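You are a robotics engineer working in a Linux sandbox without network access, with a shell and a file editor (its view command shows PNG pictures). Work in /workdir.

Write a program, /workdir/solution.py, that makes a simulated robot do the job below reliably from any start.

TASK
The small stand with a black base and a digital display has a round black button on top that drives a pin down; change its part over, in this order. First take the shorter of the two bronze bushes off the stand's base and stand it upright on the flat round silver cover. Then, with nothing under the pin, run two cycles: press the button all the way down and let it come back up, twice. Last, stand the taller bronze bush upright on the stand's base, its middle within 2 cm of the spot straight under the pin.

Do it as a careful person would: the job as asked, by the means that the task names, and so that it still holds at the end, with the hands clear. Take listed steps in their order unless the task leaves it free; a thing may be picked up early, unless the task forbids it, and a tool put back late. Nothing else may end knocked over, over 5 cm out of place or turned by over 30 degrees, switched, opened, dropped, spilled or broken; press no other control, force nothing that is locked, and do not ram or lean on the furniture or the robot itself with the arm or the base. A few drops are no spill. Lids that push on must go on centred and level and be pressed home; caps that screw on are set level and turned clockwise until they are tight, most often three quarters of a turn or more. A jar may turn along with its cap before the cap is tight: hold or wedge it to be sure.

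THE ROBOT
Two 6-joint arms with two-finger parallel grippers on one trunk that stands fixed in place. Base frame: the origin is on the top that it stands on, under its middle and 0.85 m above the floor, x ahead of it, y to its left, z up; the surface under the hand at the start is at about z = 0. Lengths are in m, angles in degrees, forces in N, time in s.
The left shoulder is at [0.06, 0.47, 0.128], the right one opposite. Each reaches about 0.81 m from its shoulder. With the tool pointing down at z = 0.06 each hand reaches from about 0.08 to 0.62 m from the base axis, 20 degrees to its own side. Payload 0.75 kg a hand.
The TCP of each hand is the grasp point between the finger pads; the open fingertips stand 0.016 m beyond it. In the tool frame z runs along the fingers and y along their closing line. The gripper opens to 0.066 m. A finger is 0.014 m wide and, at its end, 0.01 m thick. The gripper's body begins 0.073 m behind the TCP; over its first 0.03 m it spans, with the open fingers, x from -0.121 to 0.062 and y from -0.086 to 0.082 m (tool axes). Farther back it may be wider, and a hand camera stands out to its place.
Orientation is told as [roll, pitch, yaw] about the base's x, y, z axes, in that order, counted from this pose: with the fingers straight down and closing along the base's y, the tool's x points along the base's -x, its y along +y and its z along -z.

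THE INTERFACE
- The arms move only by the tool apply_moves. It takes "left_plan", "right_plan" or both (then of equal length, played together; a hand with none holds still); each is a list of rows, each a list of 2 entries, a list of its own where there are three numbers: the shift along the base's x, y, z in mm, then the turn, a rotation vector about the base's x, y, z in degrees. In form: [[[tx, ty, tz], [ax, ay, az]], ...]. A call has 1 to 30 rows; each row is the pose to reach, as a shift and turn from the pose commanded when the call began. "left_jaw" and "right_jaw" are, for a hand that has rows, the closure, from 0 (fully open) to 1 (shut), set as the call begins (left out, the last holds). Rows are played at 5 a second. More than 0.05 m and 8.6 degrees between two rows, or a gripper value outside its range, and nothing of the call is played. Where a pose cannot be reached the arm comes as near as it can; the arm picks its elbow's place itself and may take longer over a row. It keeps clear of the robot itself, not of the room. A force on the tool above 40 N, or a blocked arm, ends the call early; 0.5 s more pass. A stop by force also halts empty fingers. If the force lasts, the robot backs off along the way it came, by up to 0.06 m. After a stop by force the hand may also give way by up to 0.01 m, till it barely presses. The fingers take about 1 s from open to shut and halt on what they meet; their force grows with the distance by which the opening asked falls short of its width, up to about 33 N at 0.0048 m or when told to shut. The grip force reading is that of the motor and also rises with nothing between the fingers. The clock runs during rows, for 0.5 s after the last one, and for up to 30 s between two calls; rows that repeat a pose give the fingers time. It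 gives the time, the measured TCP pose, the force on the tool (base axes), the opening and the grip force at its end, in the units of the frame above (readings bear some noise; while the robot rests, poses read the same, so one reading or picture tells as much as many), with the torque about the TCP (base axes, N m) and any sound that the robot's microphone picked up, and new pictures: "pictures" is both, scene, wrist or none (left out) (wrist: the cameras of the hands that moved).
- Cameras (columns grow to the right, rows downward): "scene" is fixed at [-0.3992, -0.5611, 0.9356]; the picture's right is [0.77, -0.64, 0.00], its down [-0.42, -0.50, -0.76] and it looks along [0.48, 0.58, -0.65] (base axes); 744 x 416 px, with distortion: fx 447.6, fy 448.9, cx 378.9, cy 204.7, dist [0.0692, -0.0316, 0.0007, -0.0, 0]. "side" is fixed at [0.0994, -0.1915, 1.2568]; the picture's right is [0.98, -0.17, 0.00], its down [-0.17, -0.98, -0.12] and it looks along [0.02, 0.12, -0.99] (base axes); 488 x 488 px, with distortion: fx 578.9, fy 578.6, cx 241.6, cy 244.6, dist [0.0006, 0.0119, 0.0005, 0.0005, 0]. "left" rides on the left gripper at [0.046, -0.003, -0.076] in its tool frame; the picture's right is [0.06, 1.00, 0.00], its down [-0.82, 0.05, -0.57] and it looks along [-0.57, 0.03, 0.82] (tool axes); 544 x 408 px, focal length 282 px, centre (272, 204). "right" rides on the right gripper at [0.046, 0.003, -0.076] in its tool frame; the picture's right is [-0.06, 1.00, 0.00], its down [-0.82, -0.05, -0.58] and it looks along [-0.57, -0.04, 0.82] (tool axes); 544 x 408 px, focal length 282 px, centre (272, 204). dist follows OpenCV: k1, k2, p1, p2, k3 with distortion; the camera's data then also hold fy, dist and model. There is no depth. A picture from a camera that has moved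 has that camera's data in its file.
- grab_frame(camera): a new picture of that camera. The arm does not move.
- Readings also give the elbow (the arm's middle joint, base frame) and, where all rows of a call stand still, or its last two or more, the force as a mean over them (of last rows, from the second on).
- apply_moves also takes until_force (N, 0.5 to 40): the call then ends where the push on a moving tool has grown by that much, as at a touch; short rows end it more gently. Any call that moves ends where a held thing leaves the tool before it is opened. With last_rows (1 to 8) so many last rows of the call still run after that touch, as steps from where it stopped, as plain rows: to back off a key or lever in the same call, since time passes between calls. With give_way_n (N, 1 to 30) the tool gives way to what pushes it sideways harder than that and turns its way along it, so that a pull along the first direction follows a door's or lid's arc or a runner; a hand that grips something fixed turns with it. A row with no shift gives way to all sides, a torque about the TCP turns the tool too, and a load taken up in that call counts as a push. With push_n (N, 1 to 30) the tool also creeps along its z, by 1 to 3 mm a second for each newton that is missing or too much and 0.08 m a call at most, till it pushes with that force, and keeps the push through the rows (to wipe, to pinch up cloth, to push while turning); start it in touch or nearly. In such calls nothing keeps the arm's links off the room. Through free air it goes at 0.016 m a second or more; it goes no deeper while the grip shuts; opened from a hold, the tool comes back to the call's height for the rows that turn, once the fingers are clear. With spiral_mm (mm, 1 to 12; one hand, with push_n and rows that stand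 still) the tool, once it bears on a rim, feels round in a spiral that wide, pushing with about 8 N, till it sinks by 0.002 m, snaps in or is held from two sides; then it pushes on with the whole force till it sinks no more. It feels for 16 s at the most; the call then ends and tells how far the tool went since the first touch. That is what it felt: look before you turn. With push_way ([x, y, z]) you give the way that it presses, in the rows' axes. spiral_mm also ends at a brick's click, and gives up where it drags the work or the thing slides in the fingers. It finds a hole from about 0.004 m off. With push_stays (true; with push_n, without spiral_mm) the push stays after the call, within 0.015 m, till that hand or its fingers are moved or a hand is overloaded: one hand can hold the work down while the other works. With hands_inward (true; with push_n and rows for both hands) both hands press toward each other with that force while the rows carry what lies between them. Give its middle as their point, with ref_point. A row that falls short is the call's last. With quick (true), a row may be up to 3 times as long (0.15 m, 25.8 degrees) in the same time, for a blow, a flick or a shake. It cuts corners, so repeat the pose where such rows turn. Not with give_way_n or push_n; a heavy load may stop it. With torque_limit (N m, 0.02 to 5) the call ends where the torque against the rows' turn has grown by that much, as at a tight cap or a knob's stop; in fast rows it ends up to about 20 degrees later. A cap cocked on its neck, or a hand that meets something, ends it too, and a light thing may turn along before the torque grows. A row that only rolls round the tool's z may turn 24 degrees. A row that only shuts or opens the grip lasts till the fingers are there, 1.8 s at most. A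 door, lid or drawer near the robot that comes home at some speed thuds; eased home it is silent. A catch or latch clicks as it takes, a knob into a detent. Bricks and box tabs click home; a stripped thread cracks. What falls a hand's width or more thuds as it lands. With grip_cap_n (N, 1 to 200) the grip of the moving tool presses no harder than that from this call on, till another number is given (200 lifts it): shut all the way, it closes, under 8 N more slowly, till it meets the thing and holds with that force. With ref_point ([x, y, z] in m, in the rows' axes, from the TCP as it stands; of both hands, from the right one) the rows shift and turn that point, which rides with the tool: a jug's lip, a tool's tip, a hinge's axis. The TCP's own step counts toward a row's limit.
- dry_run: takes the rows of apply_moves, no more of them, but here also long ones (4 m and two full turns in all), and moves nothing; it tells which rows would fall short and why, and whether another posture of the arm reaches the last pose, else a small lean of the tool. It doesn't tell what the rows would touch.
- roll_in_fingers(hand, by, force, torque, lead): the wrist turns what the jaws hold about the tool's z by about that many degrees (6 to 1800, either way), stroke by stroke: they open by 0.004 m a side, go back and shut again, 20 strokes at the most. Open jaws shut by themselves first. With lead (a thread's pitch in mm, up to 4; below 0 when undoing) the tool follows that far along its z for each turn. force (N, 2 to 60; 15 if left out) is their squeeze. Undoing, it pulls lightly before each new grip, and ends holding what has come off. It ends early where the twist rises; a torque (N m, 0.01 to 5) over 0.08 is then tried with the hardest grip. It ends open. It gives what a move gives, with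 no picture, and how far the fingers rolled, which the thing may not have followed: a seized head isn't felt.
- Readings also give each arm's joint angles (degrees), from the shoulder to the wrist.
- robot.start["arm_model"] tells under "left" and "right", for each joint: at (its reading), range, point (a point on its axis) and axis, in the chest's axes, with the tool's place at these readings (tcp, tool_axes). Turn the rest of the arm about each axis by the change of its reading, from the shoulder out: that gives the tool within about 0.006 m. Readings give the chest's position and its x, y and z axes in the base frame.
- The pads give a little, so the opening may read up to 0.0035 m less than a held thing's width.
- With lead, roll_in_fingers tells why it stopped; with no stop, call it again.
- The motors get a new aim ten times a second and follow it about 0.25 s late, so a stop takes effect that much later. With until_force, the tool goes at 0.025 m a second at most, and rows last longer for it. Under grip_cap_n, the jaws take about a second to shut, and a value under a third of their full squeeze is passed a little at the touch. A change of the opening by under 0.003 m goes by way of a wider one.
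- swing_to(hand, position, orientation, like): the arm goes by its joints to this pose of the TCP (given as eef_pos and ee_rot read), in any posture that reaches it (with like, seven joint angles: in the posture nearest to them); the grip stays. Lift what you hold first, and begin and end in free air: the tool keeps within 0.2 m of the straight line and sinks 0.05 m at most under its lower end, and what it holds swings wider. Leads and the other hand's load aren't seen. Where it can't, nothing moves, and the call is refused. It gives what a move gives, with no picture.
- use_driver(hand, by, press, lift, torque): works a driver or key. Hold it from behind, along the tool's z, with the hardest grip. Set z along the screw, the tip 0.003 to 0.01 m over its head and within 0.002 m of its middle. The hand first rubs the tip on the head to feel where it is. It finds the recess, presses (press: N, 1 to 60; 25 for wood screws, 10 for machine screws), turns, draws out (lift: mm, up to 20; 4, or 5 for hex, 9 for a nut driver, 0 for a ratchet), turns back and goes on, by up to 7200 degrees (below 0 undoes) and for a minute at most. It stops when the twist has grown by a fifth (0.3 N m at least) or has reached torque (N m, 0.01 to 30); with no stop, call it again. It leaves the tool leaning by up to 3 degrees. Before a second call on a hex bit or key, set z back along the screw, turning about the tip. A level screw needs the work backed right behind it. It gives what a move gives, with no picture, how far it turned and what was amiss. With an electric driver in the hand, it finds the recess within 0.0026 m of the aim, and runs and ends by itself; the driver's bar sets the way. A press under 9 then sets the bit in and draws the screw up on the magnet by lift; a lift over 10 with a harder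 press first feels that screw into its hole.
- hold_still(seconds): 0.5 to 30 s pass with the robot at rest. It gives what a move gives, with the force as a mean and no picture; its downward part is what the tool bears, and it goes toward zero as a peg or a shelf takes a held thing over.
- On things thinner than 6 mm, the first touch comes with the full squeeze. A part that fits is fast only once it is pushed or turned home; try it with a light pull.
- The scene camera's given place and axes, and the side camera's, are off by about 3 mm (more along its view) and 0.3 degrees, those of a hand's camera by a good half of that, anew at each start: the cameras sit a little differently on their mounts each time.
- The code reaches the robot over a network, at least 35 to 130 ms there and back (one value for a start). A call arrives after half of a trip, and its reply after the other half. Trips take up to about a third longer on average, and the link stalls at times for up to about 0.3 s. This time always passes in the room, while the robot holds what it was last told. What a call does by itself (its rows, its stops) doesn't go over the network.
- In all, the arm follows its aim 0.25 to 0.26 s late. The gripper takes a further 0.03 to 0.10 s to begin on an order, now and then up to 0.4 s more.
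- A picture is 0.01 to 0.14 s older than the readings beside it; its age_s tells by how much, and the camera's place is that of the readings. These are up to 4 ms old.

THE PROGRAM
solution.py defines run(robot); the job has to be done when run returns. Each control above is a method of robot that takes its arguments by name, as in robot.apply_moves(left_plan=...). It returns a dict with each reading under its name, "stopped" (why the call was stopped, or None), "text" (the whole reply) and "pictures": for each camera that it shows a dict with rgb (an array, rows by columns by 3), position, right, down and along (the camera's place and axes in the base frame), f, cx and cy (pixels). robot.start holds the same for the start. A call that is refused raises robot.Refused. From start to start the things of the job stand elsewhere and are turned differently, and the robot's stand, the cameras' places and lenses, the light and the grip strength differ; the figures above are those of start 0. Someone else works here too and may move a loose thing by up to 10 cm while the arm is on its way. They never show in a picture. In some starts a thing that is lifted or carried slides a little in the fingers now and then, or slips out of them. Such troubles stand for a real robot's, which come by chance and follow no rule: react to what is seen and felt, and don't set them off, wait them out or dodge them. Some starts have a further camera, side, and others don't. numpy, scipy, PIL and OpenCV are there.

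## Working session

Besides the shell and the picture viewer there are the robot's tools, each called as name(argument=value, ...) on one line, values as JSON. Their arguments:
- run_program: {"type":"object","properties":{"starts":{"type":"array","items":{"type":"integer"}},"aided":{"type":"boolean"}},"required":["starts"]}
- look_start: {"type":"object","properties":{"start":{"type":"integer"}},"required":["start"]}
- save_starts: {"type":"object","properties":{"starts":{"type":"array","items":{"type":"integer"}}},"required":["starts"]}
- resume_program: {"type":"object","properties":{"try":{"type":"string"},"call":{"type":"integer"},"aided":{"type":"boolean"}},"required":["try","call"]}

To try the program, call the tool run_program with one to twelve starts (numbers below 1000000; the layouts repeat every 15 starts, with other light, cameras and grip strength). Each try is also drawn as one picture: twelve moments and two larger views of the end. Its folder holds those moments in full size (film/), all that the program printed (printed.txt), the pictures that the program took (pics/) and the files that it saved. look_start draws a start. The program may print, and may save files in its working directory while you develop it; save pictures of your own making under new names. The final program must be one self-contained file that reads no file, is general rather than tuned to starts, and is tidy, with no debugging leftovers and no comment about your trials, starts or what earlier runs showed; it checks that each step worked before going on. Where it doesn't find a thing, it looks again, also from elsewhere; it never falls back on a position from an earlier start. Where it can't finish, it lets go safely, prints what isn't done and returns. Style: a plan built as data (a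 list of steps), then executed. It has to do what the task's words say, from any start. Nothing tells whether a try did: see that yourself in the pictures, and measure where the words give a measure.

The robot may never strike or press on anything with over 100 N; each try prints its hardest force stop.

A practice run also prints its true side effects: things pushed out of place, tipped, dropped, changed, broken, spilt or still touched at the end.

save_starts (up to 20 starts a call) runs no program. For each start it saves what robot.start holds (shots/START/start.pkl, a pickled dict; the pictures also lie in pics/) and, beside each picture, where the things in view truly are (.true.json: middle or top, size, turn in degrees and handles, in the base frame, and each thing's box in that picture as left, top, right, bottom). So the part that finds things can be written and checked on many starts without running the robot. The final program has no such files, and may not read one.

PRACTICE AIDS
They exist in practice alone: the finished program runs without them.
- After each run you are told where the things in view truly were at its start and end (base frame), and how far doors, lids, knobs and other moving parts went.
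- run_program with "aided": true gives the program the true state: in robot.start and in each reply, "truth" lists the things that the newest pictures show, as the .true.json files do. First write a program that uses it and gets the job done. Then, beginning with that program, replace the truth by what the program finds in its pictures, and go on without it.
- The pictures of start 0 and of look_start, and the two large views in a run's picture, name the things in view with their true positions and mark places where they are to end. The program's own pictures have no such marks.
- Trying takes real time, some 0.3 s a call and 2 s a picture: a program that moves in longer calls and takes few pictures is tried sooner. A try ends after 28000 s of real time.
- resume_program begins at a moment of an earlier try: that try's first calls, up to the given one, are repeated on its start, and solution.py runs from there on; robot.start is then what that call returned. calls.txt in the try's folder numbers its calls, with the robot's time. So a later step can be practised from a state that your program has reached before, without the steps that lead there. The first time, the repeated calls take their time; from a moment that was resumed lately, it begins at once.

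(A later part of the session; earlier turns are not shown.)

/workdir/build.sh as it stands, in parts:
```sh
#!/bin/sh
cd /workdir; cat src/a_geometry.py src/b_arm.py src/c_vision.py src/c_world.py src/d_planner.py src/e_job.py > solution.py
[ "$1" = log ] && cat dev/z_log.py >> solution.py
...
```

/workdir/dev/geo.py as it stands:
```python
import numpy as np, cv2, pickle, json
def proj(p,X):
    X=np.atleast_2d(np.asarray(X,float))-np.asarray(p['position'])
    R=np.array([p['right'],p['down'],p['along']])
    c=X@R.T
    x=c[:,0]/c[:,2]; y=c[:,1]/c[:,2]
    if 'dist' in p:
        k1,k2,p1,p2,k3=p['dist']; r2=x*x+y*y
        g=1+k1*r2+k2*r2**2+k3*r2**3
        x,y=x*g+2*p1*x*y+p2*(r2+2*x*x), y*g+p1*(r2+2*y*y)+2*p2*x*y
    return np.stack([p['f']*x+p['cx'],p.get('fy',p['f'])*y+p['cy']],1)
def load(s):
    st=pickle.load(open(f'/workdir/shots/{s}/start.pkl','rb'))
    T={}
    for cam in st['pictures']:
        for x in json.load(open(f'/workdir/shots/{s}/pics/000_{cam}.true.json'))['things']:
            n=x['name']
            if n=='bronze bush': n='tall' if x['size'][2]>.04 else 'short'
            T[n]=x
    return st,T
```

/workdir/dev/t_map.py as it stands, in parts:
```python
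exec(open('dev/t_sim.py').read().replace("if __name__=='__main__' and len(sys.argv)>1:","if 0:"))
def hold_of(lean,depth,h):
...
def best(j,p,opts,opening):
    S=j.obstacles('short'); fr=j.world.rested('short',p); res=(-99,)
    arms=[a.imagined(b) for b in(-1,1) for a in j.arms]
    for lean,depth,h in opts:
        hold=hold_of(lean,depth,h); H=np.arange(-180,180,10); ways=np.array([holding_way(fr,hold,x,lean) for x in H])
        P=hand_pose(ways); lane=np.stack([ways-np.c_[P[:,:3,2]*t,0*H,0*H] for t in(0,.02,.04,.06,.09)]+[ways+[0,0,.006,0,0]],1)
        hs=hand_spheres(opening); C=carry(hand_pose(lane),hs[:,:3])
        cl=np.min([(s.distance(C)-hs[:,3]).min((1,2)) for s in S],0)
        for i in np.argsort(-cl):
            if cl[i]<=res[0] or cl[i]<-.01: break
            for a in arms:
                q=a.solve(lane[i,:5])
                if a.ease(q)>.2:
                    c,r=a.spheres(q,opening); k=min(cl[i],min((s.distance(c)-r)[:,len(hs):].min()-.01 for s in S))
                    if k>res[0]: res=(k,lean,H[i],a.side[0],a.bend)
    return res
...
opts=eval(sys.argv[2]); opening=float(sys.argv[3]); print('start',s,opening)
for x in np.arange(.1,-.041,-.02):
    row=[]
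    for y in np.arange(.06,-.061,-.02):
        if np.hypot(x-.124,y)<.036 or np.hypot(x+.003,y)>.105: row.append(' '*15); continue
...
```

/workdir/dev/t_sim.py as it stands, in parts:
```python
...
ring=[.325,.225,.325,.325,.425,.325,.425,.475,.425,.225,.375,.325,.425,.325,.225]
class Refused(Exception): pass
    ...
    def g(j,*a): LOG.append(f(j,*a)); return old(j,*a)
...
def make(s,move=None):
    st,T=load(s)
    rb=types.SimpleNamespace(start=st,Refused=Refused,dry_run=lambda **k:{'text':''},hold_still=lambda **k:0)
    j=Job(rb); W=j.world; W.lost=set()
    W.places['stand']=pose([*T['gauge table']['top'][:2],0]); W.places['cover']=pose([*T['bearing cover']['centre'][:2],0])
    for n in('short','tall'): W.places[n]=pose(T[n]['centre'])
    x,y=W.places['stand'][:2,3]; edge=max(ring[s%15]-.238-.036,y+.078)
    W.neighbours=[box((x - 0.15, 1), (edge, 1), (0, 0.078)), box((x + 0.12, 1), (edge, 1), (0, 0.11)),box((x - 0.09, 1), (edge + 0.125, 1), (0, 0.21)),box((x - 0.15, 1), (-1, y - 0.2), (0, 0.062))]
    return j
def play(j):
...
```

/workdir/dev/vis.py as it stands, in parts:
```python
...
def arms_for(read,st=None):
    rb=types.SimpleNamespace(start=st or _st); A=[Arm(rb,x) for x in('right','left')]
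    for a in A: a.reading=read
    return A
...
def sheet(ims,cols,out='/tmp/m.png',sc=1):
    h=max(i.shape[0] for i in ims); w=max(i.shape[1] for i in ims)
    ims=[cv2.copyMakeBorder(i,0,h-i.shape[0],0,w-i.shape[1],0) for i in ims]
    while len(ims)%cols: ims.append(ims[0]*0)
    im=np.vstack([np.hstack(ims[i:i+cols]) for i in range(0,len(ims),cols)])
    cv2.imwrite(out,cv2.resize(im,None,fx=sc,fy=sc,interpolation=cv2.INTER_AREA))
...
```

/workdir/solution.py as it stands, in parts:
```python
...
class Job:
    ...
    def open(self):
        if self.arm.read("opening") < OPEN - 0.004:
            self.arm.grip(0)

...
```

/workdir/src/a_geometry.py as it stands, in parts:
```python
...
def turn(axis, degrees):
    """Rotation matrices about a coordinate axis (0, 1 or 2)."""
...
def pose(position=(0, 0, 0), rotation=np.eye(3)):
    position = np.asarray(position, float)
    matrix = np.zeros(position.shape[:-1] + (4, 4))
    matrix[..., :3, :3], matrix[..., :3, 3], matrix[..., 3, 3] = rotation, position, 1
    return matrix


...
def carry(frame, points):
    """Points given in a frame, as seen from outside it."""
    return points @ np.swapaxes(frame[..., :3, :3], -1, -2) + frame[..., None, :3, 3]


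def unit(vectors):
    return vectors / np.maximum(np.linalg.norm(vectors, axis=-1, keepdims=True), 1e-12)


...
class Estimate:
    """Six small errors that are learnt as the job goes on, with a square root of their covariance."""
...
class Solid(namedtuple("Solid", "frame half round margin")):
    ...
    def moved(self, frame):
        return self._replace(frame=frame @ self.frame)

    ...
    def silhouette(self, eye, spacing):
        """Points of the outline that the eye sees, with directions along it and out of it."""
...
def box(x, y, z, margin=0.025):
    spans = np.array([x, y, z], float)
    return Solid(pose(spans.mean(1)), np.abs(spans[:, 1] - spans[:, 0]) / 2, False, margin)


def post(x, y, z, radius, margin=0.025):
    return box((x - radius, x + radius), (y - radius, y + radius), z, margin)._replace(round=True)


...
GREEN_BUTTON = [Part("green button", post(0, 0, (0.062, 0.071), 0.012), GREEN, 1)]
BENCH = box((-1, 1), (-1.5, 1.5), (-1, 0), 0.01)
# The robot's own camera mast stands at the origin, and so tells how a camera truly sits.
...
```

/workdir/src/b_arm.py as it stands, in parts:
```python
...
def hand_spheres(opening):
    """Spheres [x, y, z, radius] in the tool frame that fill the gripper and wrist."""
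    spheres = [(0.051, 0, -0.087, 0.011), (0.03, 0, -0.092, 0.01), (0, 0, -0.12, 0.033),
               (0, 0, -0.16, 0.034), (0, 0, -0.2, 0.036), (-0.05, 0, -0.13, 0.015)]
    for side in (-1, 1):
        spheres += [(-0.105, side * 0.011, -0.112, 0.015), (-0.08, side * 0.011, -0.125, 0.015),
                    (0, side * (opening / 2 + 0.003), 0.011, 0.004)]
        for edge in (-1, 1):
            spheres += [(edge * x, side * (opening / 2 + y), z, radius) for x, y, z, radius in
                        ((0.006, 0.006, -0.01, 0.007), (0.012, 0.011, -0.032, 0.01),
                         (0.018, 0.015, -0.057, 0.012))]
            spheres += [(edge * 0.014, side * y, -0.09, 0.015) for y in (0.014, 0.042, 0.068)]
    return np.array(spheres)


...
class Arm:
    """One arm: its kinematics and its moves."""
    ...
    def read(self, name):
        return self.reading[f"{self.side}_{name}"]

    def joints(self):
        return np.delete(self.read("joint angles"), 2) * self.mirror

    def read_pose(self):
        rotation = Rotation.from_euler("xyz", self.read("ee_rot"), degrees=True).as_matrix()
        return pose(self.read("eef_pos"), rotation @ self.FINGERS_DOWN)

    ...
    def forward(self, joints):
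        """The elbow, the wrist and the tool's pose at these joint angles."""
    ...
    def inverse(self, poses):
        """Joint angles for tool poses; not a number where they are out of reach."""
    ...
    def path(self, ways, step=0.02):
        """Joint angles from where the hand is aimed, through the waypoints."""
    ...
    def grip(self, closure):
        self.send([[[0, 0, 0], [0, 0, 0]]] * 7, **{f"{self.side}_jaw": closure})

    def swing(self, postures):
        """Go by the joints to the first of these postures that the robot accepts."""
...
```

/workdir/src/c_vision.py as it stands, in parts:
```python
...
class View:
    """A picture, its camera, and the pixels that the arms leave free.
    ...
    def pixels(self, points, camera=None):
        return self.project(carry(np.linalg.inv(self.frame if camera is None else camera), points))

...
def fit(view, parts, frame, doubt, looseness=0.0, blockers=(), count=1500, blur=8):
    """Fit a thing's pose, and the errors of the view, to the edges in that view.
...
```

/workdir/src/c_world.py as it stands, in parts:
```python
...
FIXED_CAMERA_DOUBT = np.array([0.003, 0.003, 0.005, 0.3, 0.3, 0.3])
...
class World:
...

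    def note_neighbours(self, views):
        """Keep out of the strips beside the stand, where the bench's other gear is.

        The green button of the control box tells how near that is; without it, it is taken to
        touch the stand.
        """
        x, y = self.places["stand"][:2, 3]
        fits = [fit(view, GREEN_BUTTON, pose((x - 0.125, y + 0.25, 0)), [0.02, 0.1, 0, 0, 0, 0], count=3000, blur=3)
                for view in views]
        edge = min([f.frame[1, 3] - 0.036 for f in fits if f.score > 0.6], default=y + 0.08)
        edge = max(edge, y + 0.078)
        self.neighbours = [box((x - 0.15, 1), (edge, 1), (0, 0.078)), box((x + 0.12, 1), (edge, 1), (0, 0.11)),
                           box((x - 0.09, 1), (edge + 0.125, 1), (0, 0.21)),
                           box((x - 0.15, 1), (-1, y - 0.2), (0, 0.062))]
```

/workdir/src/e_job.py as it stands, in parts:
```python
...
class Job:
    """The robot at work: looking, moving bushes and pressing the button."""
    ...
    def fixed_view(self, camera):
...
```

```bash
cd /workdir; cat src/a_geometry.py src/b_arm.py > solution.py; cat >> solution.py <<'E'
import pickle
def run(robot):
    a=Arm(robot,'right'); out=[]
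    a.swing(Arm.REST)
    for jaw in (0,.2,1):
        a.grip(jaw)
        for r in ((0,90,-90,45) if jaw==0 else (0,)):
            try: a.swing(np.array([[80,8,22,0,60,r]],float))
            except Trouble as t: print(t)
            out.append(dict(pic=robot.grab_frame(camera='side')['pictures']['side'],pose=a.read_pose(),open=a.read('opening'),q=a.joints()))
            print(a.joints(),a.read('opening'))
    pickle.dump(out,open('hand.pkl','wb'))
E
```

```text
(no output)
```

run_program(starts=[13], aided=true)

```text
start 13: the program ran to its end; ended at 20 s after 16 calls; force stops 0; side effects: none; picture: runs/014_start13/film.png
truly, at the start (base frame, m): bronze bush middle [0.33, -0.029, 0.061], turned -90.0 degrees; bearing cover middle [0.108, -0.133, 0.006], turned -170.0 degrees; gauge plunger middle [0.333, -0.029, 0.203], slid to -0.0 (shut 0.0, open 0.07); bronze bush middle [0.138, 0.192, 0.025], turned 26.0 degrees; gauge table top [0.333, -0.029, 0.045], turned 180.0 degrees; metal ring middle [0.39, 0.325, 0.135], turned -100.0 degrees; metal ring middle [0.39, 0.65, 0.135], turned -86.0 degrees; twenty-eighth bench conveyor roller middle [0.39, 0.47, 0.044], turned to 0.0 degrees (shut 0.0, open 360.0); twenty-ninth bench conveyor roller middle [0.39, 0.424, 0.044], turned to -0.0 degrees (shut 0.0, open 360.0); twenty-seventh bench conveyor roller middle [0.39, 0.515, 0.044], turned to 0.0 degrees (shut 0.0, open 360.0); tare button middle [0.207, -0.499, 0.042], slid to -0.0 (shut 0.0, open 0.002); bench scale middle [0.372, -0.424, 0.03], turned -90.0 degrees; thirtieth bench conveyor roller middle [0.39, 0.378, 0.044], turned to -0.0 degrees (shut 0.0, open 360.0); twenty-sixth bench conveyor roller middle [0.39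, 0.561, 0.044], turned to 0.0 degrees (shut 0.0, open 360.0); thirty-first bench conveyor roller middle [0.39, 0.332, 0.044], turned to -0.0 degrees (shut 0.0, open 360.0); twenty-fifth bench conveyor roller middle [0.39, 0.607, 0.044], turned to 0.0 degrees (shut 0.0, open 360.0)
truly, at the end (base frame, m): bronze bush middle [0.33, -0.029, 0.061], turned -90.0 degrees; bearing cover middle [0.108, -0.133, 0.006], turned -170.0 degrees; gauge plunger middle [0.333, -0.029, 0.203], slid to -0.0 (shut 0.0, open 0.07); bronze bush middle [0.138, 0.192, 0.025], turned 26.0 degrees; gauge table top [0.333, -0.029, 0.045], turned 180.0 degrees; metal ring middle [0.39, 0.325, 0.135], turned -100.0 degrees; metal ring middle [0.39, 0.65, 0.135], turned -86.0 degrees; twenty-eighth bench conveyor roller middle [0.39, 0.47, 0.044], turned to 0.0 degrees (shut 0.0, open 360.0); twenty-ninth bench conveyor roller middle [0.39, 0.424, 0.044], turned to -0.0 degrees (shut 0.0, open 360.0); twenty-seventh bench conveyor roller middle [0.39, 0.515, 0.044], turned to 0.0 degrees (shut 0.0, open 360.0); thirtieth bench conveyor roller middle [0.39, 0.378, 0.044], turned to -0.0 degrees (shut 0.0, open 360.0); twenty-sixth bench conveyor roller middle [0.39, 0.561, 0.044], turned to 0.0 degrees (shut 0.0, open 360.0); thirty-first bench conveyor roller middle [0.39, 0.332, 0.044], turned to -0.0 degrees (shut 0.0, open 360.0); twenty-fifth bench conveyor roller middle [0.39, 0.607, 0.044], turned to 0.0 degrees (shut 0.0, open 360.0); thirty-second bench conveyor roller middle [0.39, 0.287, 0.044], turned to -0.0 degrees (shut 0.0, open 360.0); twenty-fourth bench conveyor roller middle [0.39, 0.653, 0.044], turned to 0.0 degrees (shut 0.0, open 360.0)
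truly, parts that move: gauge plunger slides from 0 (shut) to 70 (open) mm: -0 at the start, -0 to -0 on the way, -0 at the end; twenty-eighth bench conveyor roller turns from 0 (shut) to 360 (open) degrees: 0 at the start, 0 to 0 on the way, 0 at the end; twenty-ninth bench conveyor roller turns from 0 (shut) to 360 (open) degrees: -0 at the start, -0 to -0 on the way, -0 at the end; twenty-seventh bench conveyor roller turns from 0 (shut) to 360 (open) degrees: 0 at the start, 0 to 0 on the way, 0 at the end; tare button slides from 0 (shut) to 2 (open) mm: -0 at the start, -0 to -0 on the way, -0 at the end; thirtieth bench conveyor roller turns from 0 (shut) to 360 (open) degrees: -0 at the start, -0 to -0 on the way, -0 at the end; twenty-sixth bench conveyor roller turns from 0 (shut) to 360 (open) degrees: 0 at the start, 0 to 0 on the way, 0 at the end; thirty-first bench conveyor roller turns from 0 (shut) to 360 (open) degrees: -0 at the start, -0 to -0 on the way, -0 at the end
[79.8  8.  22.5  0.  60.3 -0.2] 0.066
[80.   8.5 22.6 -0.4 59.9 89.8] 0.066
[ 80.    8.9  21.7  -0.1  60.6 -89.9] 0.066
[80.   9.  22.5  0.1 60.  44.7] 0.066
[80.   9.  22.3 -0.2 60.2  0.2] 0.053
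[80.1  9.  21.8 -0.4 60.6  0.2] 0.0
```

```bash
cd /workdir; export OMP_NUM_THREADS=1; cat > dev/t_hand.py <<'E'
exec(open('dev/vis.py').read())
D=pickle.load(open('runs/014_start13/hand.pkl','rb')); ims=[]
off=eval(sys.argv[1]) if len(sys.argv)>1 else np.zeros(6)
A=arms_for(_st)[0]
for i in (0,1,2,4):
    d=D[i]; v=View(d['pic'],Estimate(FIXED_CAMERA_DOUBT)); P=d['pose']@np.linalg.inv(A.forward(d['q'])[2])@A.forward(d['q']+off)[2]
    # rectify on the horizontal plane through the tool axis
    z=P[:3,2]; h=unit(np.cross([0,0,1],z)); k=3000
    Z,H=np.meshgrid(np.arange(.03,-.24,-1/k),np.arange(.135,-.135,-1/k),indexing='ij')
    px=np.float32(v.pixels(P[:3,3]+Z.reshape(-1,1)*z+H.reshape(-1,1)*h)).reshape(*Z.shape,2)
    im=cv2.remap(d['pic']['rgb'][...,::-1],px[...,0],px[...,1],cv2.INTER_CUBIC); im=np.uint8(255*(im/255.)**.6)
    S=hand_spheres(d['open']); C=carry(P,S[:,:3]); eye=v.frame[:3,3]; n=np.cross(z,h); m=np.zeros(im.shape[:2],np.uint8)
    for c,r in zip(C,S[:,3]):
        t=((P[:3,3]-eye)@n)/((c-eye)@n); p=eye+t*(c-eye)-P[:3,3]
        cv2.circle(m,(int((.135-p@h)*k),int((.03-p@z)*k)),int(r*t*k),1,-1)
    cv2.drawContours(im,cv2.findContours(m,cv2.RETR_LIST,cv2.CHAIN_APPROX_NONE)[0],-1,(0,0,255),1)
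    ims.append(im)
sheet(ims,2,sc=.9)
E
python3 dev/t_hand.py
```

```text
(no output)
```

View /tmp/m.png

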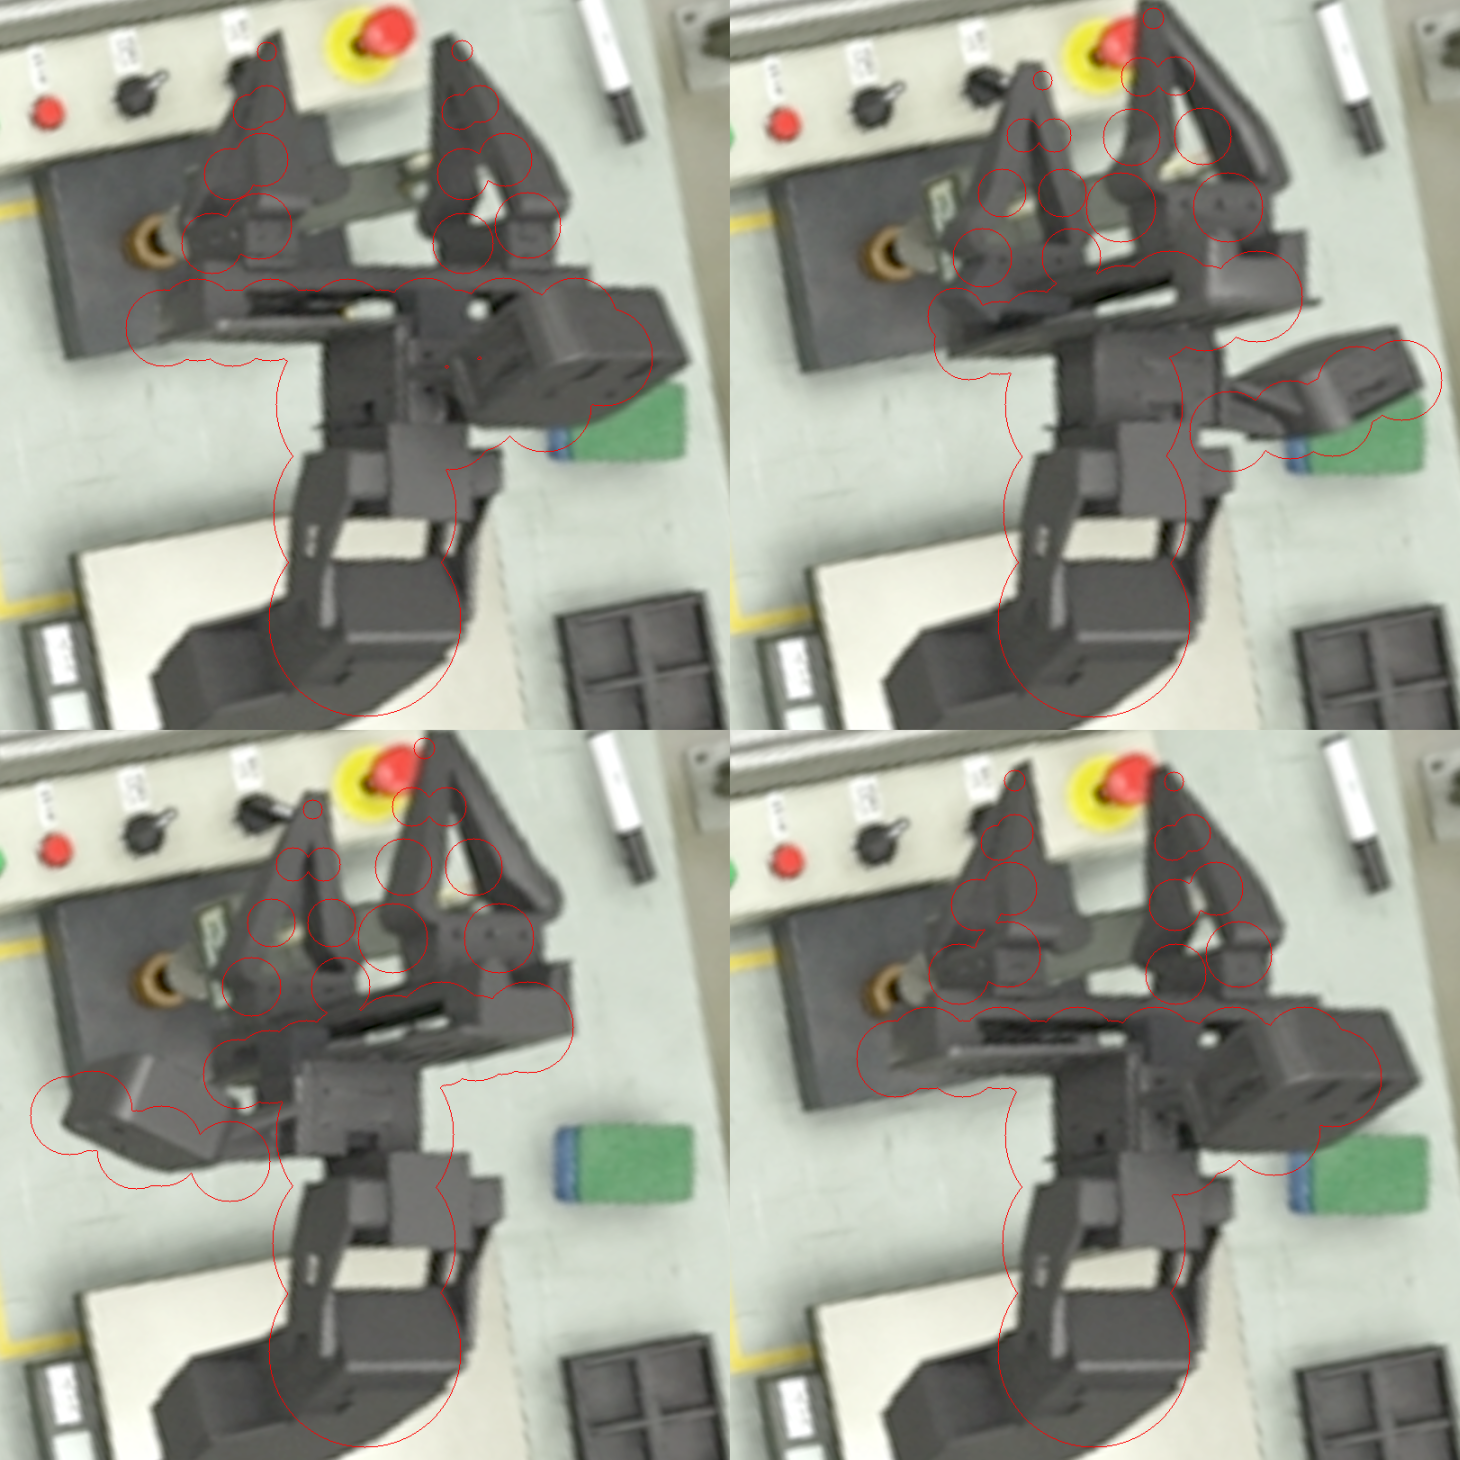

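```bash
cd /workdir; cat src/a_geometry.py src/b_arm.py > solution.py; cat >> solution.py <<'E'
import pickle
def run(robot):
    a=Arm(robot,'right'); out=[]
    a.swing(Arm.REST)
    eye=np.array(robot.start['pictures']['side']['position']); c=np.array([.12,-.15,.66]); up=unit(eye-c)
    z=unit(np.cross(np.cross(up,[.2,1,0]),up))
    for jaw,r in ((0,0),(0,90),(0,-90),(.2,0)):
        a.grip(jaw)
        R=np.stack([-up,np.cross(z,-up),z],1)@turn(2,r); a.bend=1
        q=a.inverse(pose(c+.06*z,R)); print(q)
        try: a.swing(q[None])
        except Trouble as t: print(t)
        out.append(dict(pic=robot.grab_frame(camera='side')['pictures']['side'],pose=a.read_pose(),open=a.read('opening'),q=a.joints()))
    pickle.dump(out,open('hand.pkl','wb'))
E
sed -i 's/014_start13/015_start4/; s/for i in (0,1,2,4)/for i in (0,1,2,3)/; s/h=unit(np.cross(\[0,0,1\],z))/h=unit(np.cross(v.frame[:3,3]-P[:3,3],z))/' dev/t_hand.py
```

```text
(no output)
```

run_program(starts=[4], aided=true)

```text
start 4: the program ran to its end; ended at 19 s after 13 calls; force stops 0; side effects: none; picture: runs/015_start4/film.png
truly, at the start (base frame, m): bronze bush middle [0.33, -0.115, 0.061], turned -90.0 degrees; bearing cover middle [0.162, -0.206, 0.006], turned 169.0 degrees; gauge plunger middle [0.333, -0.115, 0.203], slid to -0.0 (shut 0.0, open 0.07); bronze bush middle [0.091, -0.074, 0.025], turned -2.0 degrees; gauge table top [0.333, -0.115, 0.045], turned 180.0 degrees; metal ring middle [0.39, 0.425, 0.135], turned -100.0 degrees; thirtieth bench conveyor roller middle [0.39, 0.478, 0.044], turned to -0.0 degrees (shut 0.0, open 360.0); thirty-first bench conveyor roller middle [0.39, 0.432, 0.044], turned to -0.0 degrees (shut 0.0, open 360.0); twenty-ninth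 bench conveyor roller middle [0.39, 0.524, 0.044], turned to -0.0 degrees (shut 0.0, open 360.0); bench scale middle [0.372, -0.51, 0.03], turned -90.0 degrees; thirty-second bench conveyor roller middle [0.39, 0.387, 0.044], turned to -0.0 degrees (shut 0.0, open 360.0); twenty-eighth bench conveyor roller middle [0.39, 0.57, 0.044], turned to 0.0 degrees (shut 0.0, open 360.0); tare button middle [0.207, -0.585, 0.042], slid to -0.0 (shut 0.0, open 0.002); thirty-third bench conveyor roller middle [0.39, 0.341, 0.044], turned to -0.0 degrees (shut 0.0, open 360.0); twenty-seventh bench conveyor roller middle [0.39, 0.615, 0.044], turned to 0.0 degrees (shut 0.0, open 360.0); thirty-fourth bench conveyor roller middle [0.39, 0.295, 0.044], turned to 0.0 degrees (shut 0.0, open 360.0)
truly, at the end (base frame, m): bronze bush middle [0.33, -0.115, 0.061], turned -90.0 degrees; bearing cover middle [0.162, -0.206, 0.006], turned 169.0 degrees; gauge plunger middle [0.333, -0.115, 0.203], slid to -0.0 (shut 0.0, open 0.07); bronze bush middle [0.091, -0.074, 0.025], turned -2.0 degrees; gauge table top [0.333, -0.115, 0.045], turned 180.0 degrees; metal ring middle [0.39, 0.425, 0.135], turned -100.0 degrees; thirtieth bench conveyor roller middle [0.39, 0.478, 0.044], turned to -0.0 degrees (shut 0.0, open 360.0); thirty-first bench conveyor roller middle [0.39, 0.432, 0.044], turned to -0.0 degrees (shut 0.0, open 360.0); twenty-ninth bench conveyor roller middle [0.39, 0.524, 0.044], turned to -0.0 degrees (shut 0.0, open 360.0); thirty-second bench conveyor roller middle [0.39, 0.387, 0.044], turned to -0.0 degrees (shut 0.0, open 360.0); twenty-eighth bench conveyor roller middle [0.39, 0.57, 0.044], turned to 0.0 degrees (shut 0.0, open 360.0); thirty-third bench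 conveyor roller middle [0.39, 0.341, 0.044], turned to -0.0 degrees (shut 0.0, open 360.0); twenty-seventh bench conveyor roller middle [0.39, 0.615, 0.044], turned to 0.0 degrees (shut 0.0, open 360.0); thirty-fourth bench conveyor roller middle [0.39, 0.295, 0.044], turned to 0.0 degrees (shut 0.0, open 360.0); metal ring middle [0.39, 0.75, 0.135], turned -86.0 degrees; twenty-sixth bench conveyor roller middle [0.39, 0.661, 0.044], turned to 0.0 degrees (shut 0.0, open 360.0)
truly, parts that move: gauge plunger slides from 0 (shut) to 70 (open) mm: -0 at the start, -0 to -0 on the way, -0 at the end; thirtieth bench conveyor roller turns from 0 (shut) to 360 (open) degrees: -0 at the start, -0 to -0 on the way, -0 at the end; thirty-first bench conveyor roller turns from 0 (shut) to 360 (open) degrees: -0 at the start, -0 to -0 on the way, -0 at the end; twenty-ninth bench conveyor roller turns from 0 (shut) to 360 (open) degrees: -0 at the start, -0 to -0 on the way, -0 at the end; thirty-second bench conveyor roller turns from 0 (shut) to 360 (open) degrees: -0 at the start, -0 to -0 on the way, -0 at the end; twenty-eighth bench conveyor roller turns from 0 (shut) to 360 (open) degrees: 0 at the start, 0 to 0 on the way, 0 at the end; tare button slides from 0 (shut) to 2 (open) mm: -0 at the start, -0 to -0 on the way, -0 at the end; thirty-third bench conveyor roller turns from 0 (shut) to 360 (open) degrees: -0 at the start, -0 to -0 on the way, -0 at the end
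[ 79.22267356 -19.98038441  74.26023681   1.48839366  12.69889571
  -3.58249043]
[ 79.22267356 -19.98038441  74.26023681   1.48839366  12.69889571
  86.41750957]
[ 79.22267356 -19.98038441  74.26023681   1.48839366  12.69889571
 -93.58249043]
[ 79.22267356 -19.98038441  74.26023681   1.48839366  12.69889571
  -3.58249043]
```

```bash
cd /workdir; export OMP_NUM_THREADS=1; python3 - <<'E'
s=open('dev/t_hand.py').read()
s=s.replace("    ims.append(im)","""    for g in np.arange(-.2,.2,.02):
        c=int((.135-g)*k); r=int((.03-g)*k)
        cv2.line(im,(c,0),(c,999),(255,120,0),1); cv2.putText(im,'%.0f'%(g*1000),(c+2,12),0,.45,(0,0,255)); cv2.line(im,(0,r),(999,r),(255,120,0),1); cv2.putText(im,'%.0f'%(g*1000),(2,r-2),0,.45,(0,0,255))
    ims.append(im[:660])""").replace("for i in (0,1,2,3)","for i in (0,1)").replace("sc=.9","sc=1")
open('dev/t_hand.py','w').write(s)
E
python3 dev/t_hand.py
```

```text
(no output)
```

View /tmp/m.png

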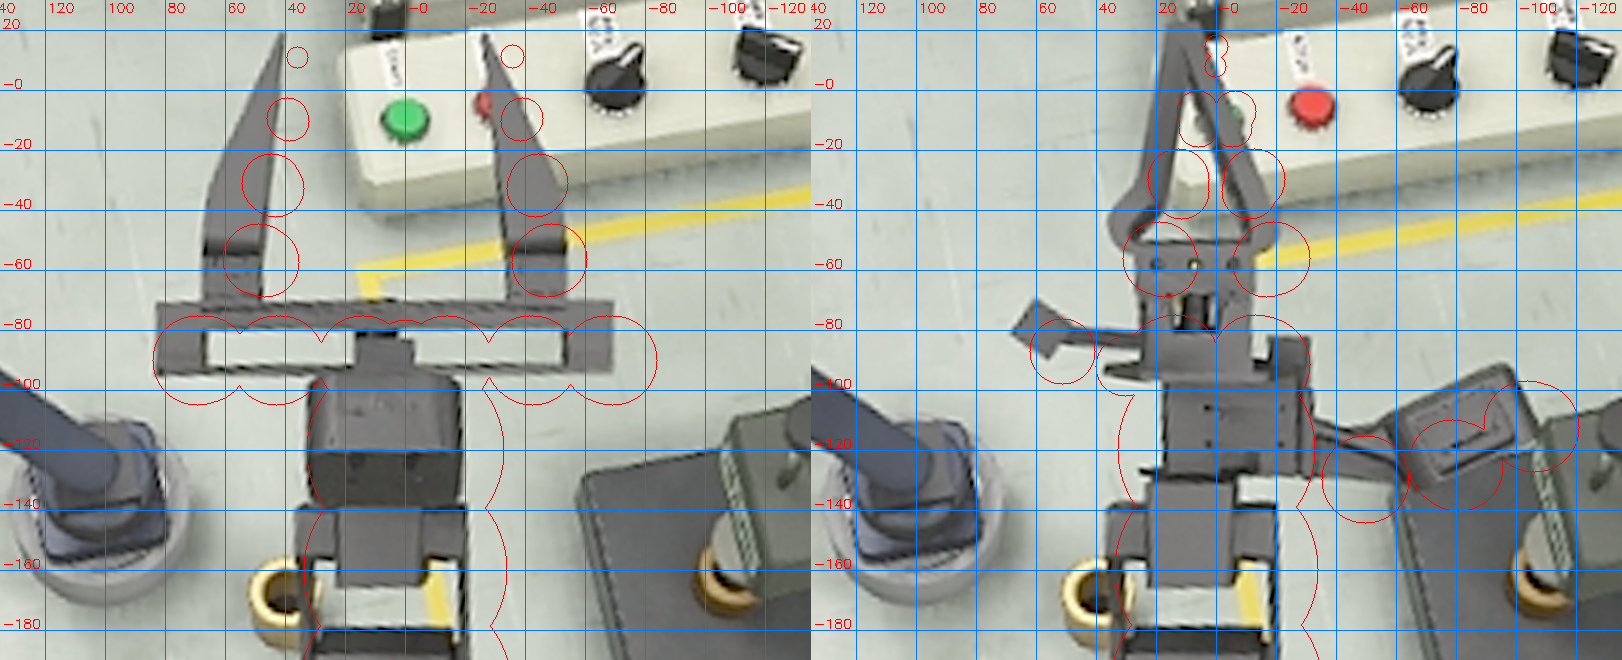

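```bash
cd /workdir; export OMP_NUM_THREADS=1; cat > dev/t_box.py <<'E'
exec(open('dev/vis.py').read())
exec(open('/tmp/gear.py').read())
ims=[]
def wire(im,v,solids,k,o):
    for s in solids:
        p,_,_=s.silhouette(v.frame[:3,3],.002)
        for q in v.pixels(p): cv2.circle(im,(int((q[0]+.5-o[0])*k),int((q[1]+.5-o[1])*k)),1,(255,0,255),-1)
s=int(sys.argv[1]); st,T=load(s); rb=types.SimpleNamespace(start=st,grab_frame=lambda camera:st); j=Job(rb); x,y=T['gauge table']['top'][:2]
for cam in('scene','side'):
    v=j.fixed_view(cam); f=fit(v,GREEN_BUTTON,pose((x-.125,y+.25,0)),[.02,.1,0,0,0,0],count=3000,blur=3); print(f.score,f.frame[:3,3]-[x,y,0])
    c=v.pixels(f.frame[:3,3][None]+[.13,.07,.06])[0]; w=75 if cam=='scene' else 105; o=np.int32(c-w); k=800/(2*w)
    im=cv2.resize(st['pictures'][cam]['rgb'][max(o[1],0):o[1]+2*w,o[0]:o[0]+2*w,::-1],None,fx=k,fy=k,interpolation=cv2.INTER_CUBIC); o[1]=max(o[1],0)
    wire(im,v,[g.moved(f.frame) for g in GEAR],k,o); ims.append(im)
sheet(ims,2)
E
cat > /tmp/gear.py <<'E'
GEAR=[box((-0.03,0.27),(-0.036,0.036),(0,0.06)),post(0,0,(.06,.071),.012),post(0.056,0,(.06,.071),.012),post(.112,0,(.06,.085),.015),post(.168,0,(.06,.085),.015),post(.235,0,(.06,.1),.02),
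  post(.182,.238,(.07,.2),.12),box((-.03,.4),(.05,.3),(0,.075))]
E
python3 dev/t_box.py 13; python3 - <<'E'
import sys; sys.path.insert(0,'/workdir/dev')
import os; os.chdir('/workdir')
from geo import load
print(load(13)[1]['metal ring'])
E
```

```text
0.87856686 [-0.125  0.115  0.   ]
0.8791068 [-0.126  0.123  0.   ]
{'name': 'metal ring', 'centre': [0.39, 0.65, 0.135], 'size': [0.292, 0.292, 0.15], 'yaw': -86.0, 'tilt': 0, 'foot_top_z': [0.06, 0.21], 'box': [2, 115, 78, 215]}
```

View /tmp/m.png

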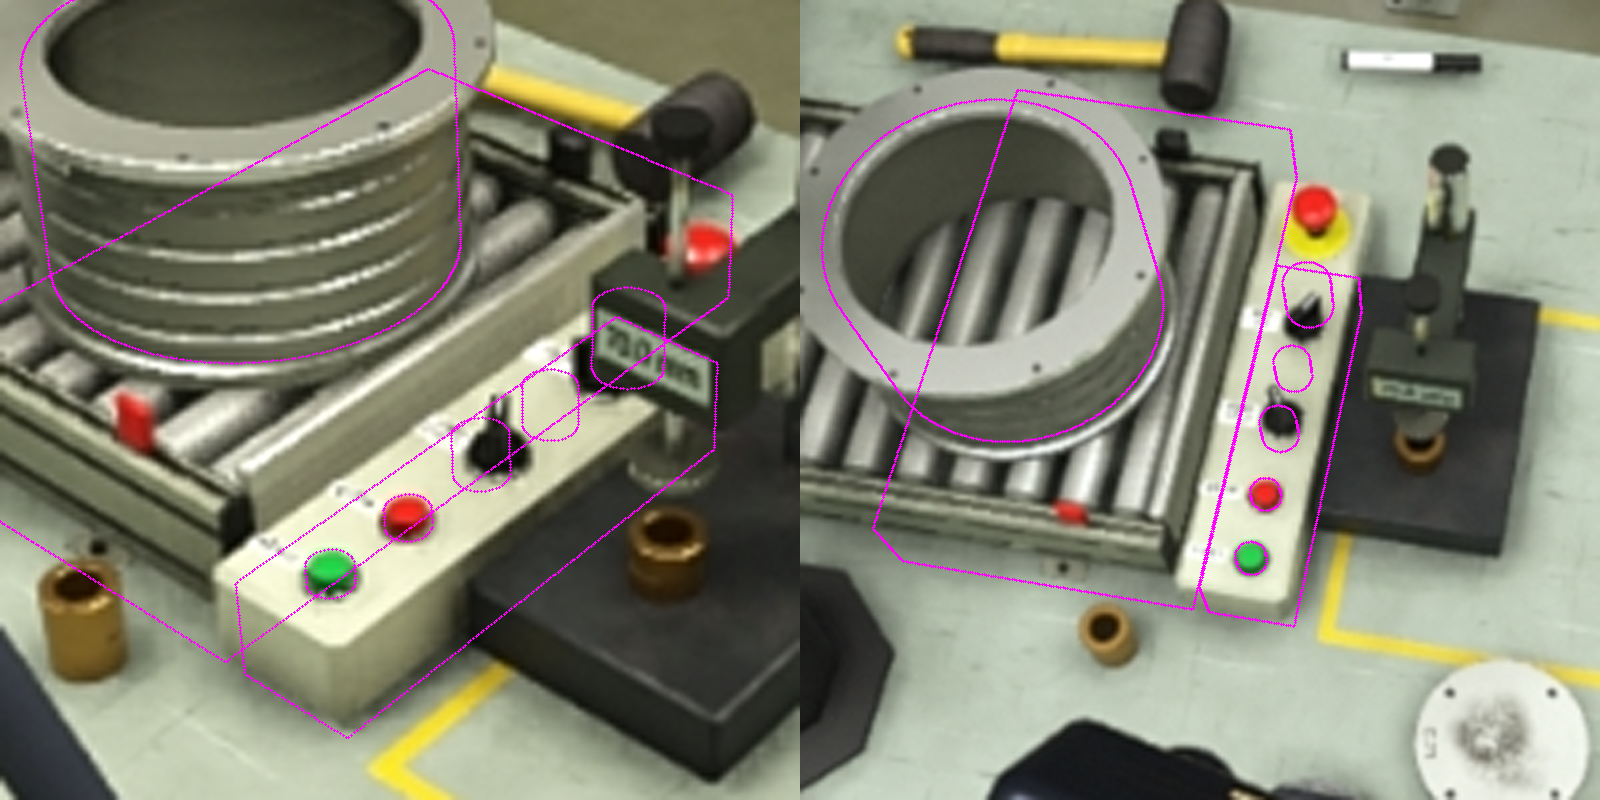

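```bash
cd /workdir; export OMP_NUM_THREADS=1; cat > /tmp/tri.py <<'E'
exec(open('dev/vis.py').read())
from scipy.optimize import least_squares
st,T=load(13); rb=types.SimpleNamespace(start=st,grab_frame=lambda camera:st); j=Job(rb); x,y=T['gauge table']['top'][:2]; V=[]
for cam in('scene','side'):
    v=j.fixed_view(cam); f=fit(v,GREEN_BUTTON,pose((x-.125,y+.25,0)),[.02,.1,0,0,0,0],count=3000,blur=3)
    c=v.pixels(f.frame[:3,3][None]+[.13,.07,.06])[0]; w=75 if cam=='scene' else 105; o=np.int32(c-w); o[1]=max(o[1],0); V.append((v,o,800/(2*w),f.frame[:3,3]))
for n,a,b in [('green',(330,568),(449,556)),('red',(406,511),(465,492)),('sel1',(497,440),(480,418)),('sel1tip',(503,397),(469,390)),('estop',(697,238),(514,203)),('plate near',(240,472),(385,497)),('plate far',(640,200),(458,168)),('box corner',(335,645),(488,603)),('box left',(215,568),(378,585)),('redflag',(135,400),(272,508))]:
    r=least_squares(lambda p:np.concatenate([v.pixels((p+g)[None])[0]-(np.array(q)/k+o-.5) for (v,o,k,g),q in zip(V,(a,b))]),[.1,0,.05]); print(n,(r.x*1000).round(),r.fun.round(1))
E
python3 /tmp/tri.py
```

```text
green [ 1.  2. 68.] [-0.1  0.   0.1 -0.1]
red [56.  1. 70.] [ 0.1 -0.  -0.1  0.1]
sel1 [122.  -0.  75.] [-0.5  0.2  0.4 -0.4]
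sel1tip [140.  12.  87.] [-0.6  0.2  0.5 -0.5]
estop [308.   8. 106.] [ 0.1 -0.  -0.1  0.1]
plate near [20. 66. 88.] [ 4.3 -1.4 -3.4  3.7]
plate far [337.  67.  96.] [ 1.3 -0.5 -1.1  1. ]
box corner [-32. -35.  62.] [ 0.4 -0.1 -0.3  0.3]
box left [-29.  53.  59.] [-0.3  0.1  0.2 -0.3]
redflag [  3. 140. 104.] [ 0.1 -0.  -0.1  0.1]
```

```bash
cd /workdir; export OMP_NUM_THREADS=1; python3 - <<'E'
s=open('src/b_arm.py').read()
a=s.index("    spheres = [(0.051"); b=s.index("    return np.array(spheres)")
s=s[:a]+'''    spheres = [(0.051, 0, -0.085, 0.011), (0.028, 0, -0.092, 0.008), (0, 0, -0.12, 0.031),
               (0, 0, -0.16, 0.034), (0, 0, -0.2, 0.036), (-0.028, 0, -0.097, 0.012), (-0.05, 0, -0.125, 0.014)]
    for across in (-0.016, 0, 0.016):
        spheres += [(x, across, z, 0.007) for x, z in
                    ((-0.102, -0.1), (-0.113, -0.117), (-0.085, -0.108), (-0.094, -0.125), (-0.075, -0.128))]
    for side in (-1, 1):
        spheres += [(0, side * (opening / 2 + 0.004), 0.011, 0.005)]
        for edge in (-1, 1):
            spheres += [(edge * x, side * (opening / 2 + y), z, radius) for x, y, z, radius in
                        ((0.004, 0.005, -0.005, 0.006), (0.009, 0.01, -0.023, 0.008),
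                         (0.016, 0.017, -0.046, 0.011), (0.01, 0.017, -0.066, 0.011))]
            spheres += [(edge * 0.01, side * y, -0.086, 0.013) for y in (0.011, 0.031, 0.051, 0.071)]
'''+s[b:]
open('src/b_arm.py','w').write(s)
s=open('src/a_geometry.py').read()
s=s.replace('''BENCH = box(''','''# The control box, its buttons and switches, and the conveyor with its rings count from that button.
GEAR = [box((x, 1), (y, 1), (0, top), margin) for x, y, top, margin in
        ((-0.034, -0.036, 0.061, 0.018), (-0.013, -0.013, 0.072, 0.03), (0.1, -0.02, 0.088, 0.03),
         (0.28, -0.02, 0.108, 0.03), (-0.005, 0.056, 0.105, 0.025), (0.036, 0.17, 0.21, 0.025),
         (0.07, 0.115, 0.21, 0.025), (0.12, 0.09, 0.21, 0.025))]
BENCH = box(''')
open('src/a_geometry.py','w').write(s)
s=open('src/c_world.py').read()
a=s.index("    def note_neighbours")
s=s[:a]+'''    def note_neighbours(self, views):
        """Keep out of the strips beside the stand, where the bench's other gear is.

        The green button of the control box tells how near that is; without it, it is taken to
        touch the stand.
        """
        x, y = self.places["stand"][:2, 3]
        fits = [fit(view, GREEN_BUTTON, pose((x - 0.125, y + 0.25, 0)), [0.025, 0.1, 0, 0, 0, 0], count=3000, blur=3)
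                for view in views]
        buttons = [f.frame[:3, 3] for f in fits if f.score > 0.6 and f.frame[1, 3] > y + 0.1]
        button = pose(min(buttons, key=lambda point: point[1], default=(x - 0.125, y + 0.115, 0)))
        self.neighbours = [solid.moved(button) for solid in GEAR] + [box((x - 0.15, 1), (-1, y - 0.2), (0, 0.062))]
'''
open('src/c_world.py','w').write(s)
s=open('dev/t_sim.py').read()
a=s.index("    W.neighbours=["); b=s.index("    return j")
s=s[:a]+"    W.neighbours=[g.moved(pose((.208,ring[s%15]-.238,0))) for g in GEAR]+[box((x - 0.15, 1), (-1, y - 0.2), (0, 0.062))]\n"+s[b:]
open('dev/t_sim.py','w').write(s)
s=open('dev/t_map.py').read()
s=s.replace("    for lean,depth,h in opts:","    for lean,depth,h,flat in opts:")
s=s.replace("lane=np.stack([ways-np.c_[P[:,:3,2]*t,0*H,0*H]","D=P[:,:3,2] if not flat else unit(P[:,:3,2]*[1,1,0])+[0,0,-.15]; lane=np.stack([ways-np.c_[D*t,0*H,0*H]")
s=s.replace("res=(k,lean,H[i],a.side[0],a.bend)","res=(k,lean,H[i],a.side[0].upper() if flat else a.side[0],a.bend)").replace("np.arange(.06,-.061,-.02)","np.arange(.06,-.021,-.016)").replace("np.arange(.1,-.041,-.02)","np.arange(.09,-.041,-.018)")
open('dev/t_map.py','w').write(s)
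E
O='[(l,.007,.025,f) for f in (0,1) for l in (66,62,55,48,40,30,20,10,-10,-20,-30,-40)]'
(python3 dev/t_map.py 9 "$O" .052 > /tmp/s1.txt; python3 dev/t_map.py 13 "$O" .052 >> /tmp/s1.txt) & (python3 dev/t_map.py 10 "$O" .052 > /tmp/s2.txt;  python3 dev/t_map.py 0 "$O" .052 >> /tmp/s2.txt); wait; cat /tmp/s1.txt /tmp/s2.txt
```

```text
start 9 0.052
  90                   5  48/-50 r+1    5  55/-50 r+1    5  55/-60 r+1                   13  62/60  r-1 
  72   6  40/-60 l+1    5  55/-40 r-1    4  48/-60 r+1   -1  66/80  r-1    4  55/80  r-1   15  66/70  r-1 
  54   9  40/-60 l+1    9  40/-60 r+1    1  40/-70 l-1    5  66/100 r-1   15  66/100 r-1   18  66/90  r-1 
  36  10 -30/120 r+1    8 -30/110 r+1    3  62/-50 l-1    7  66/110 r-1   18  66/110 r-1   18  66/90  r-1 
  18  12 -30/130 r-1    7 -40/130 l-1    4  62/-30 r-1    8  66/10  r-1   17  66/110 r-1   18  66/120 r-1 
  -0  13  66/0   r-1   16  62/-20 r-1   15  66/-20 r-1   17  66/-20 r-1   18  66/0   r-1   18  66/100 r-1 
 -18  18  66/10  r-1   18  66/0   r-1   18  66/-10 r-1   18  66/-30 r-1   18  66/-30 r-1   18  66/60  r-1 
 -36  18  66/20  r-1   18  66/0   r-1   18  66/10  r-1   18  66/-30 r-1   18  66/-30 r-1   18  66/-30 r-1 
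start 13 0.052
  90                   2  30/-110l-1    4  40/-70 l-1   -4  40/-80 l-1                   13  62/60  r-1 
  72   1 -10/60  l-1    2  30/-110l-1    4  40/-70 l-1    1  40/-90 l-1    4  55/80  r-1   15  66/70  r-1 
  54   1 -10/60  l-1    2  30/-110l-1    3  40/-110l-1    5  66/100 r-1   15  66/100 r-1   18  66/90  r-1 
  36  -0  30/-80 l-1    1  40/-130l-1   -4  30/-80 l-1    7  66/110 r-1   18  66/110 r-1   18  66/90  r-1 
  18  -1 -20/130 l+1   -4 -30/130 l+1   -1  66/-10 r-1    8  66/10  r-1   17  66/110 r-1   18  66/120 r-1 
  -0  -1 -20/150 l-1    5  66/0   r-1    9  62/0   r-1   15  66/0   r-1   18  66/0   r-1   18  66/100 r-1 
 -18   2  55/20  r-1    5  66/20  r-1   14  62/10  r-1   18  66/0   r-1   18  66/20  r-1   18  66/60  r-1 
 -36   6 -10/90  l+1    8  48/-30 l-1   18  66/20  r-1   18  66/20  r-1   18  66/20  r-1   18  66/-30 l-1 
start 10 0.052
  90                  18  66/-70 l-1   16  55/-70 l-1    6  62/-60 r+1                   13  62/60  r-1 
  72  18  66/-50 l-1   18  66/-70 l-1   18  66/-70 l-1    8  66/-70 l-1    4  55/80  r-1   15  66/70  r-1 
  54  18  66/-60 l-1   18  66/-70 l-1   18  66/-70 l-1   13  66/-80 l-1   15  66/100 r-1   18  66/90  r-1 
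  36  18  66/-70 l-1   18  66/-70 l-1   18  66/-80 l-1   16  66/-90 l-1   18  66/110 r-1   18  66/90  r-1 
  18  18  66/-70 l-1   18  66/-60 l-1   18  66/-90 l-1   18  66/-90 l-1   17  66/110 r-1   18  66/120 r-1 
  -0  18  66/-70 l-1   18  66/-60 l-1   18  66/-60 l-1   18  66/-80 l-1   18  66/0   r-1   18  66/100 r-1 
 -18  18  66/-80 l-1   18  66/-60 l-1   18  66/-40 l-1   18  66/-30 r-1   18  66/-30 r-1   18  66/60  r-1 
 -36  18  66/-70 l-1   18  66/-50 l-1   18  66/-30 r-1   18  66/-60 l-1   18  66/-30 r-1   18  66/-30 r-1 
start 0 0.052
  90                   9  40/-70 l-1    6  48/-60 l-1    1  48/-70 l-1                   13  62/60  r-1 
  72  16 -20/70  l-1    9  40/-70 l-1    6  48/-70 l-1    6  48/-80 l-1    4  55/80  r-1   15  66/70  r-1 
  54  16 -20/70  l-1    9  40/-70 l-1    7  48/-70 l-1    5  48/-90 l-1   15  66/100 r-1   18  66/90  r-1 
  36  12 -20/110 l+1   10 -30/60  l-1    4  62/-50 l-1    7  66/110 r-1   18  66/110 r-1   18  66/90  r-1 
  18  12 -30/50  l-1    9  55/-50 l-1    6  62/-30 l-1    8  66/10  r-1   17  66/110 r-1   18  66/120 r-1 
  -0  14  55/-20 r-1   16  62/-20 r-1   15  66/-20 r-1   17  66/-30 l-1   18  66/0   r-1   18  66/100 r-1 
 -18  18  66/10  r-1   18  66/0   r-1   18  66/-10 r-1   18  66/-30 l-1   18  66/-30 l-1   18  66/60  r-1 
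 -36  18  66/20  r-1   18  66/20  r-1   18  66/20  r-1   18  66/-30 l-1   18  66/-30 l-1   18  66/-30 l-1 
```

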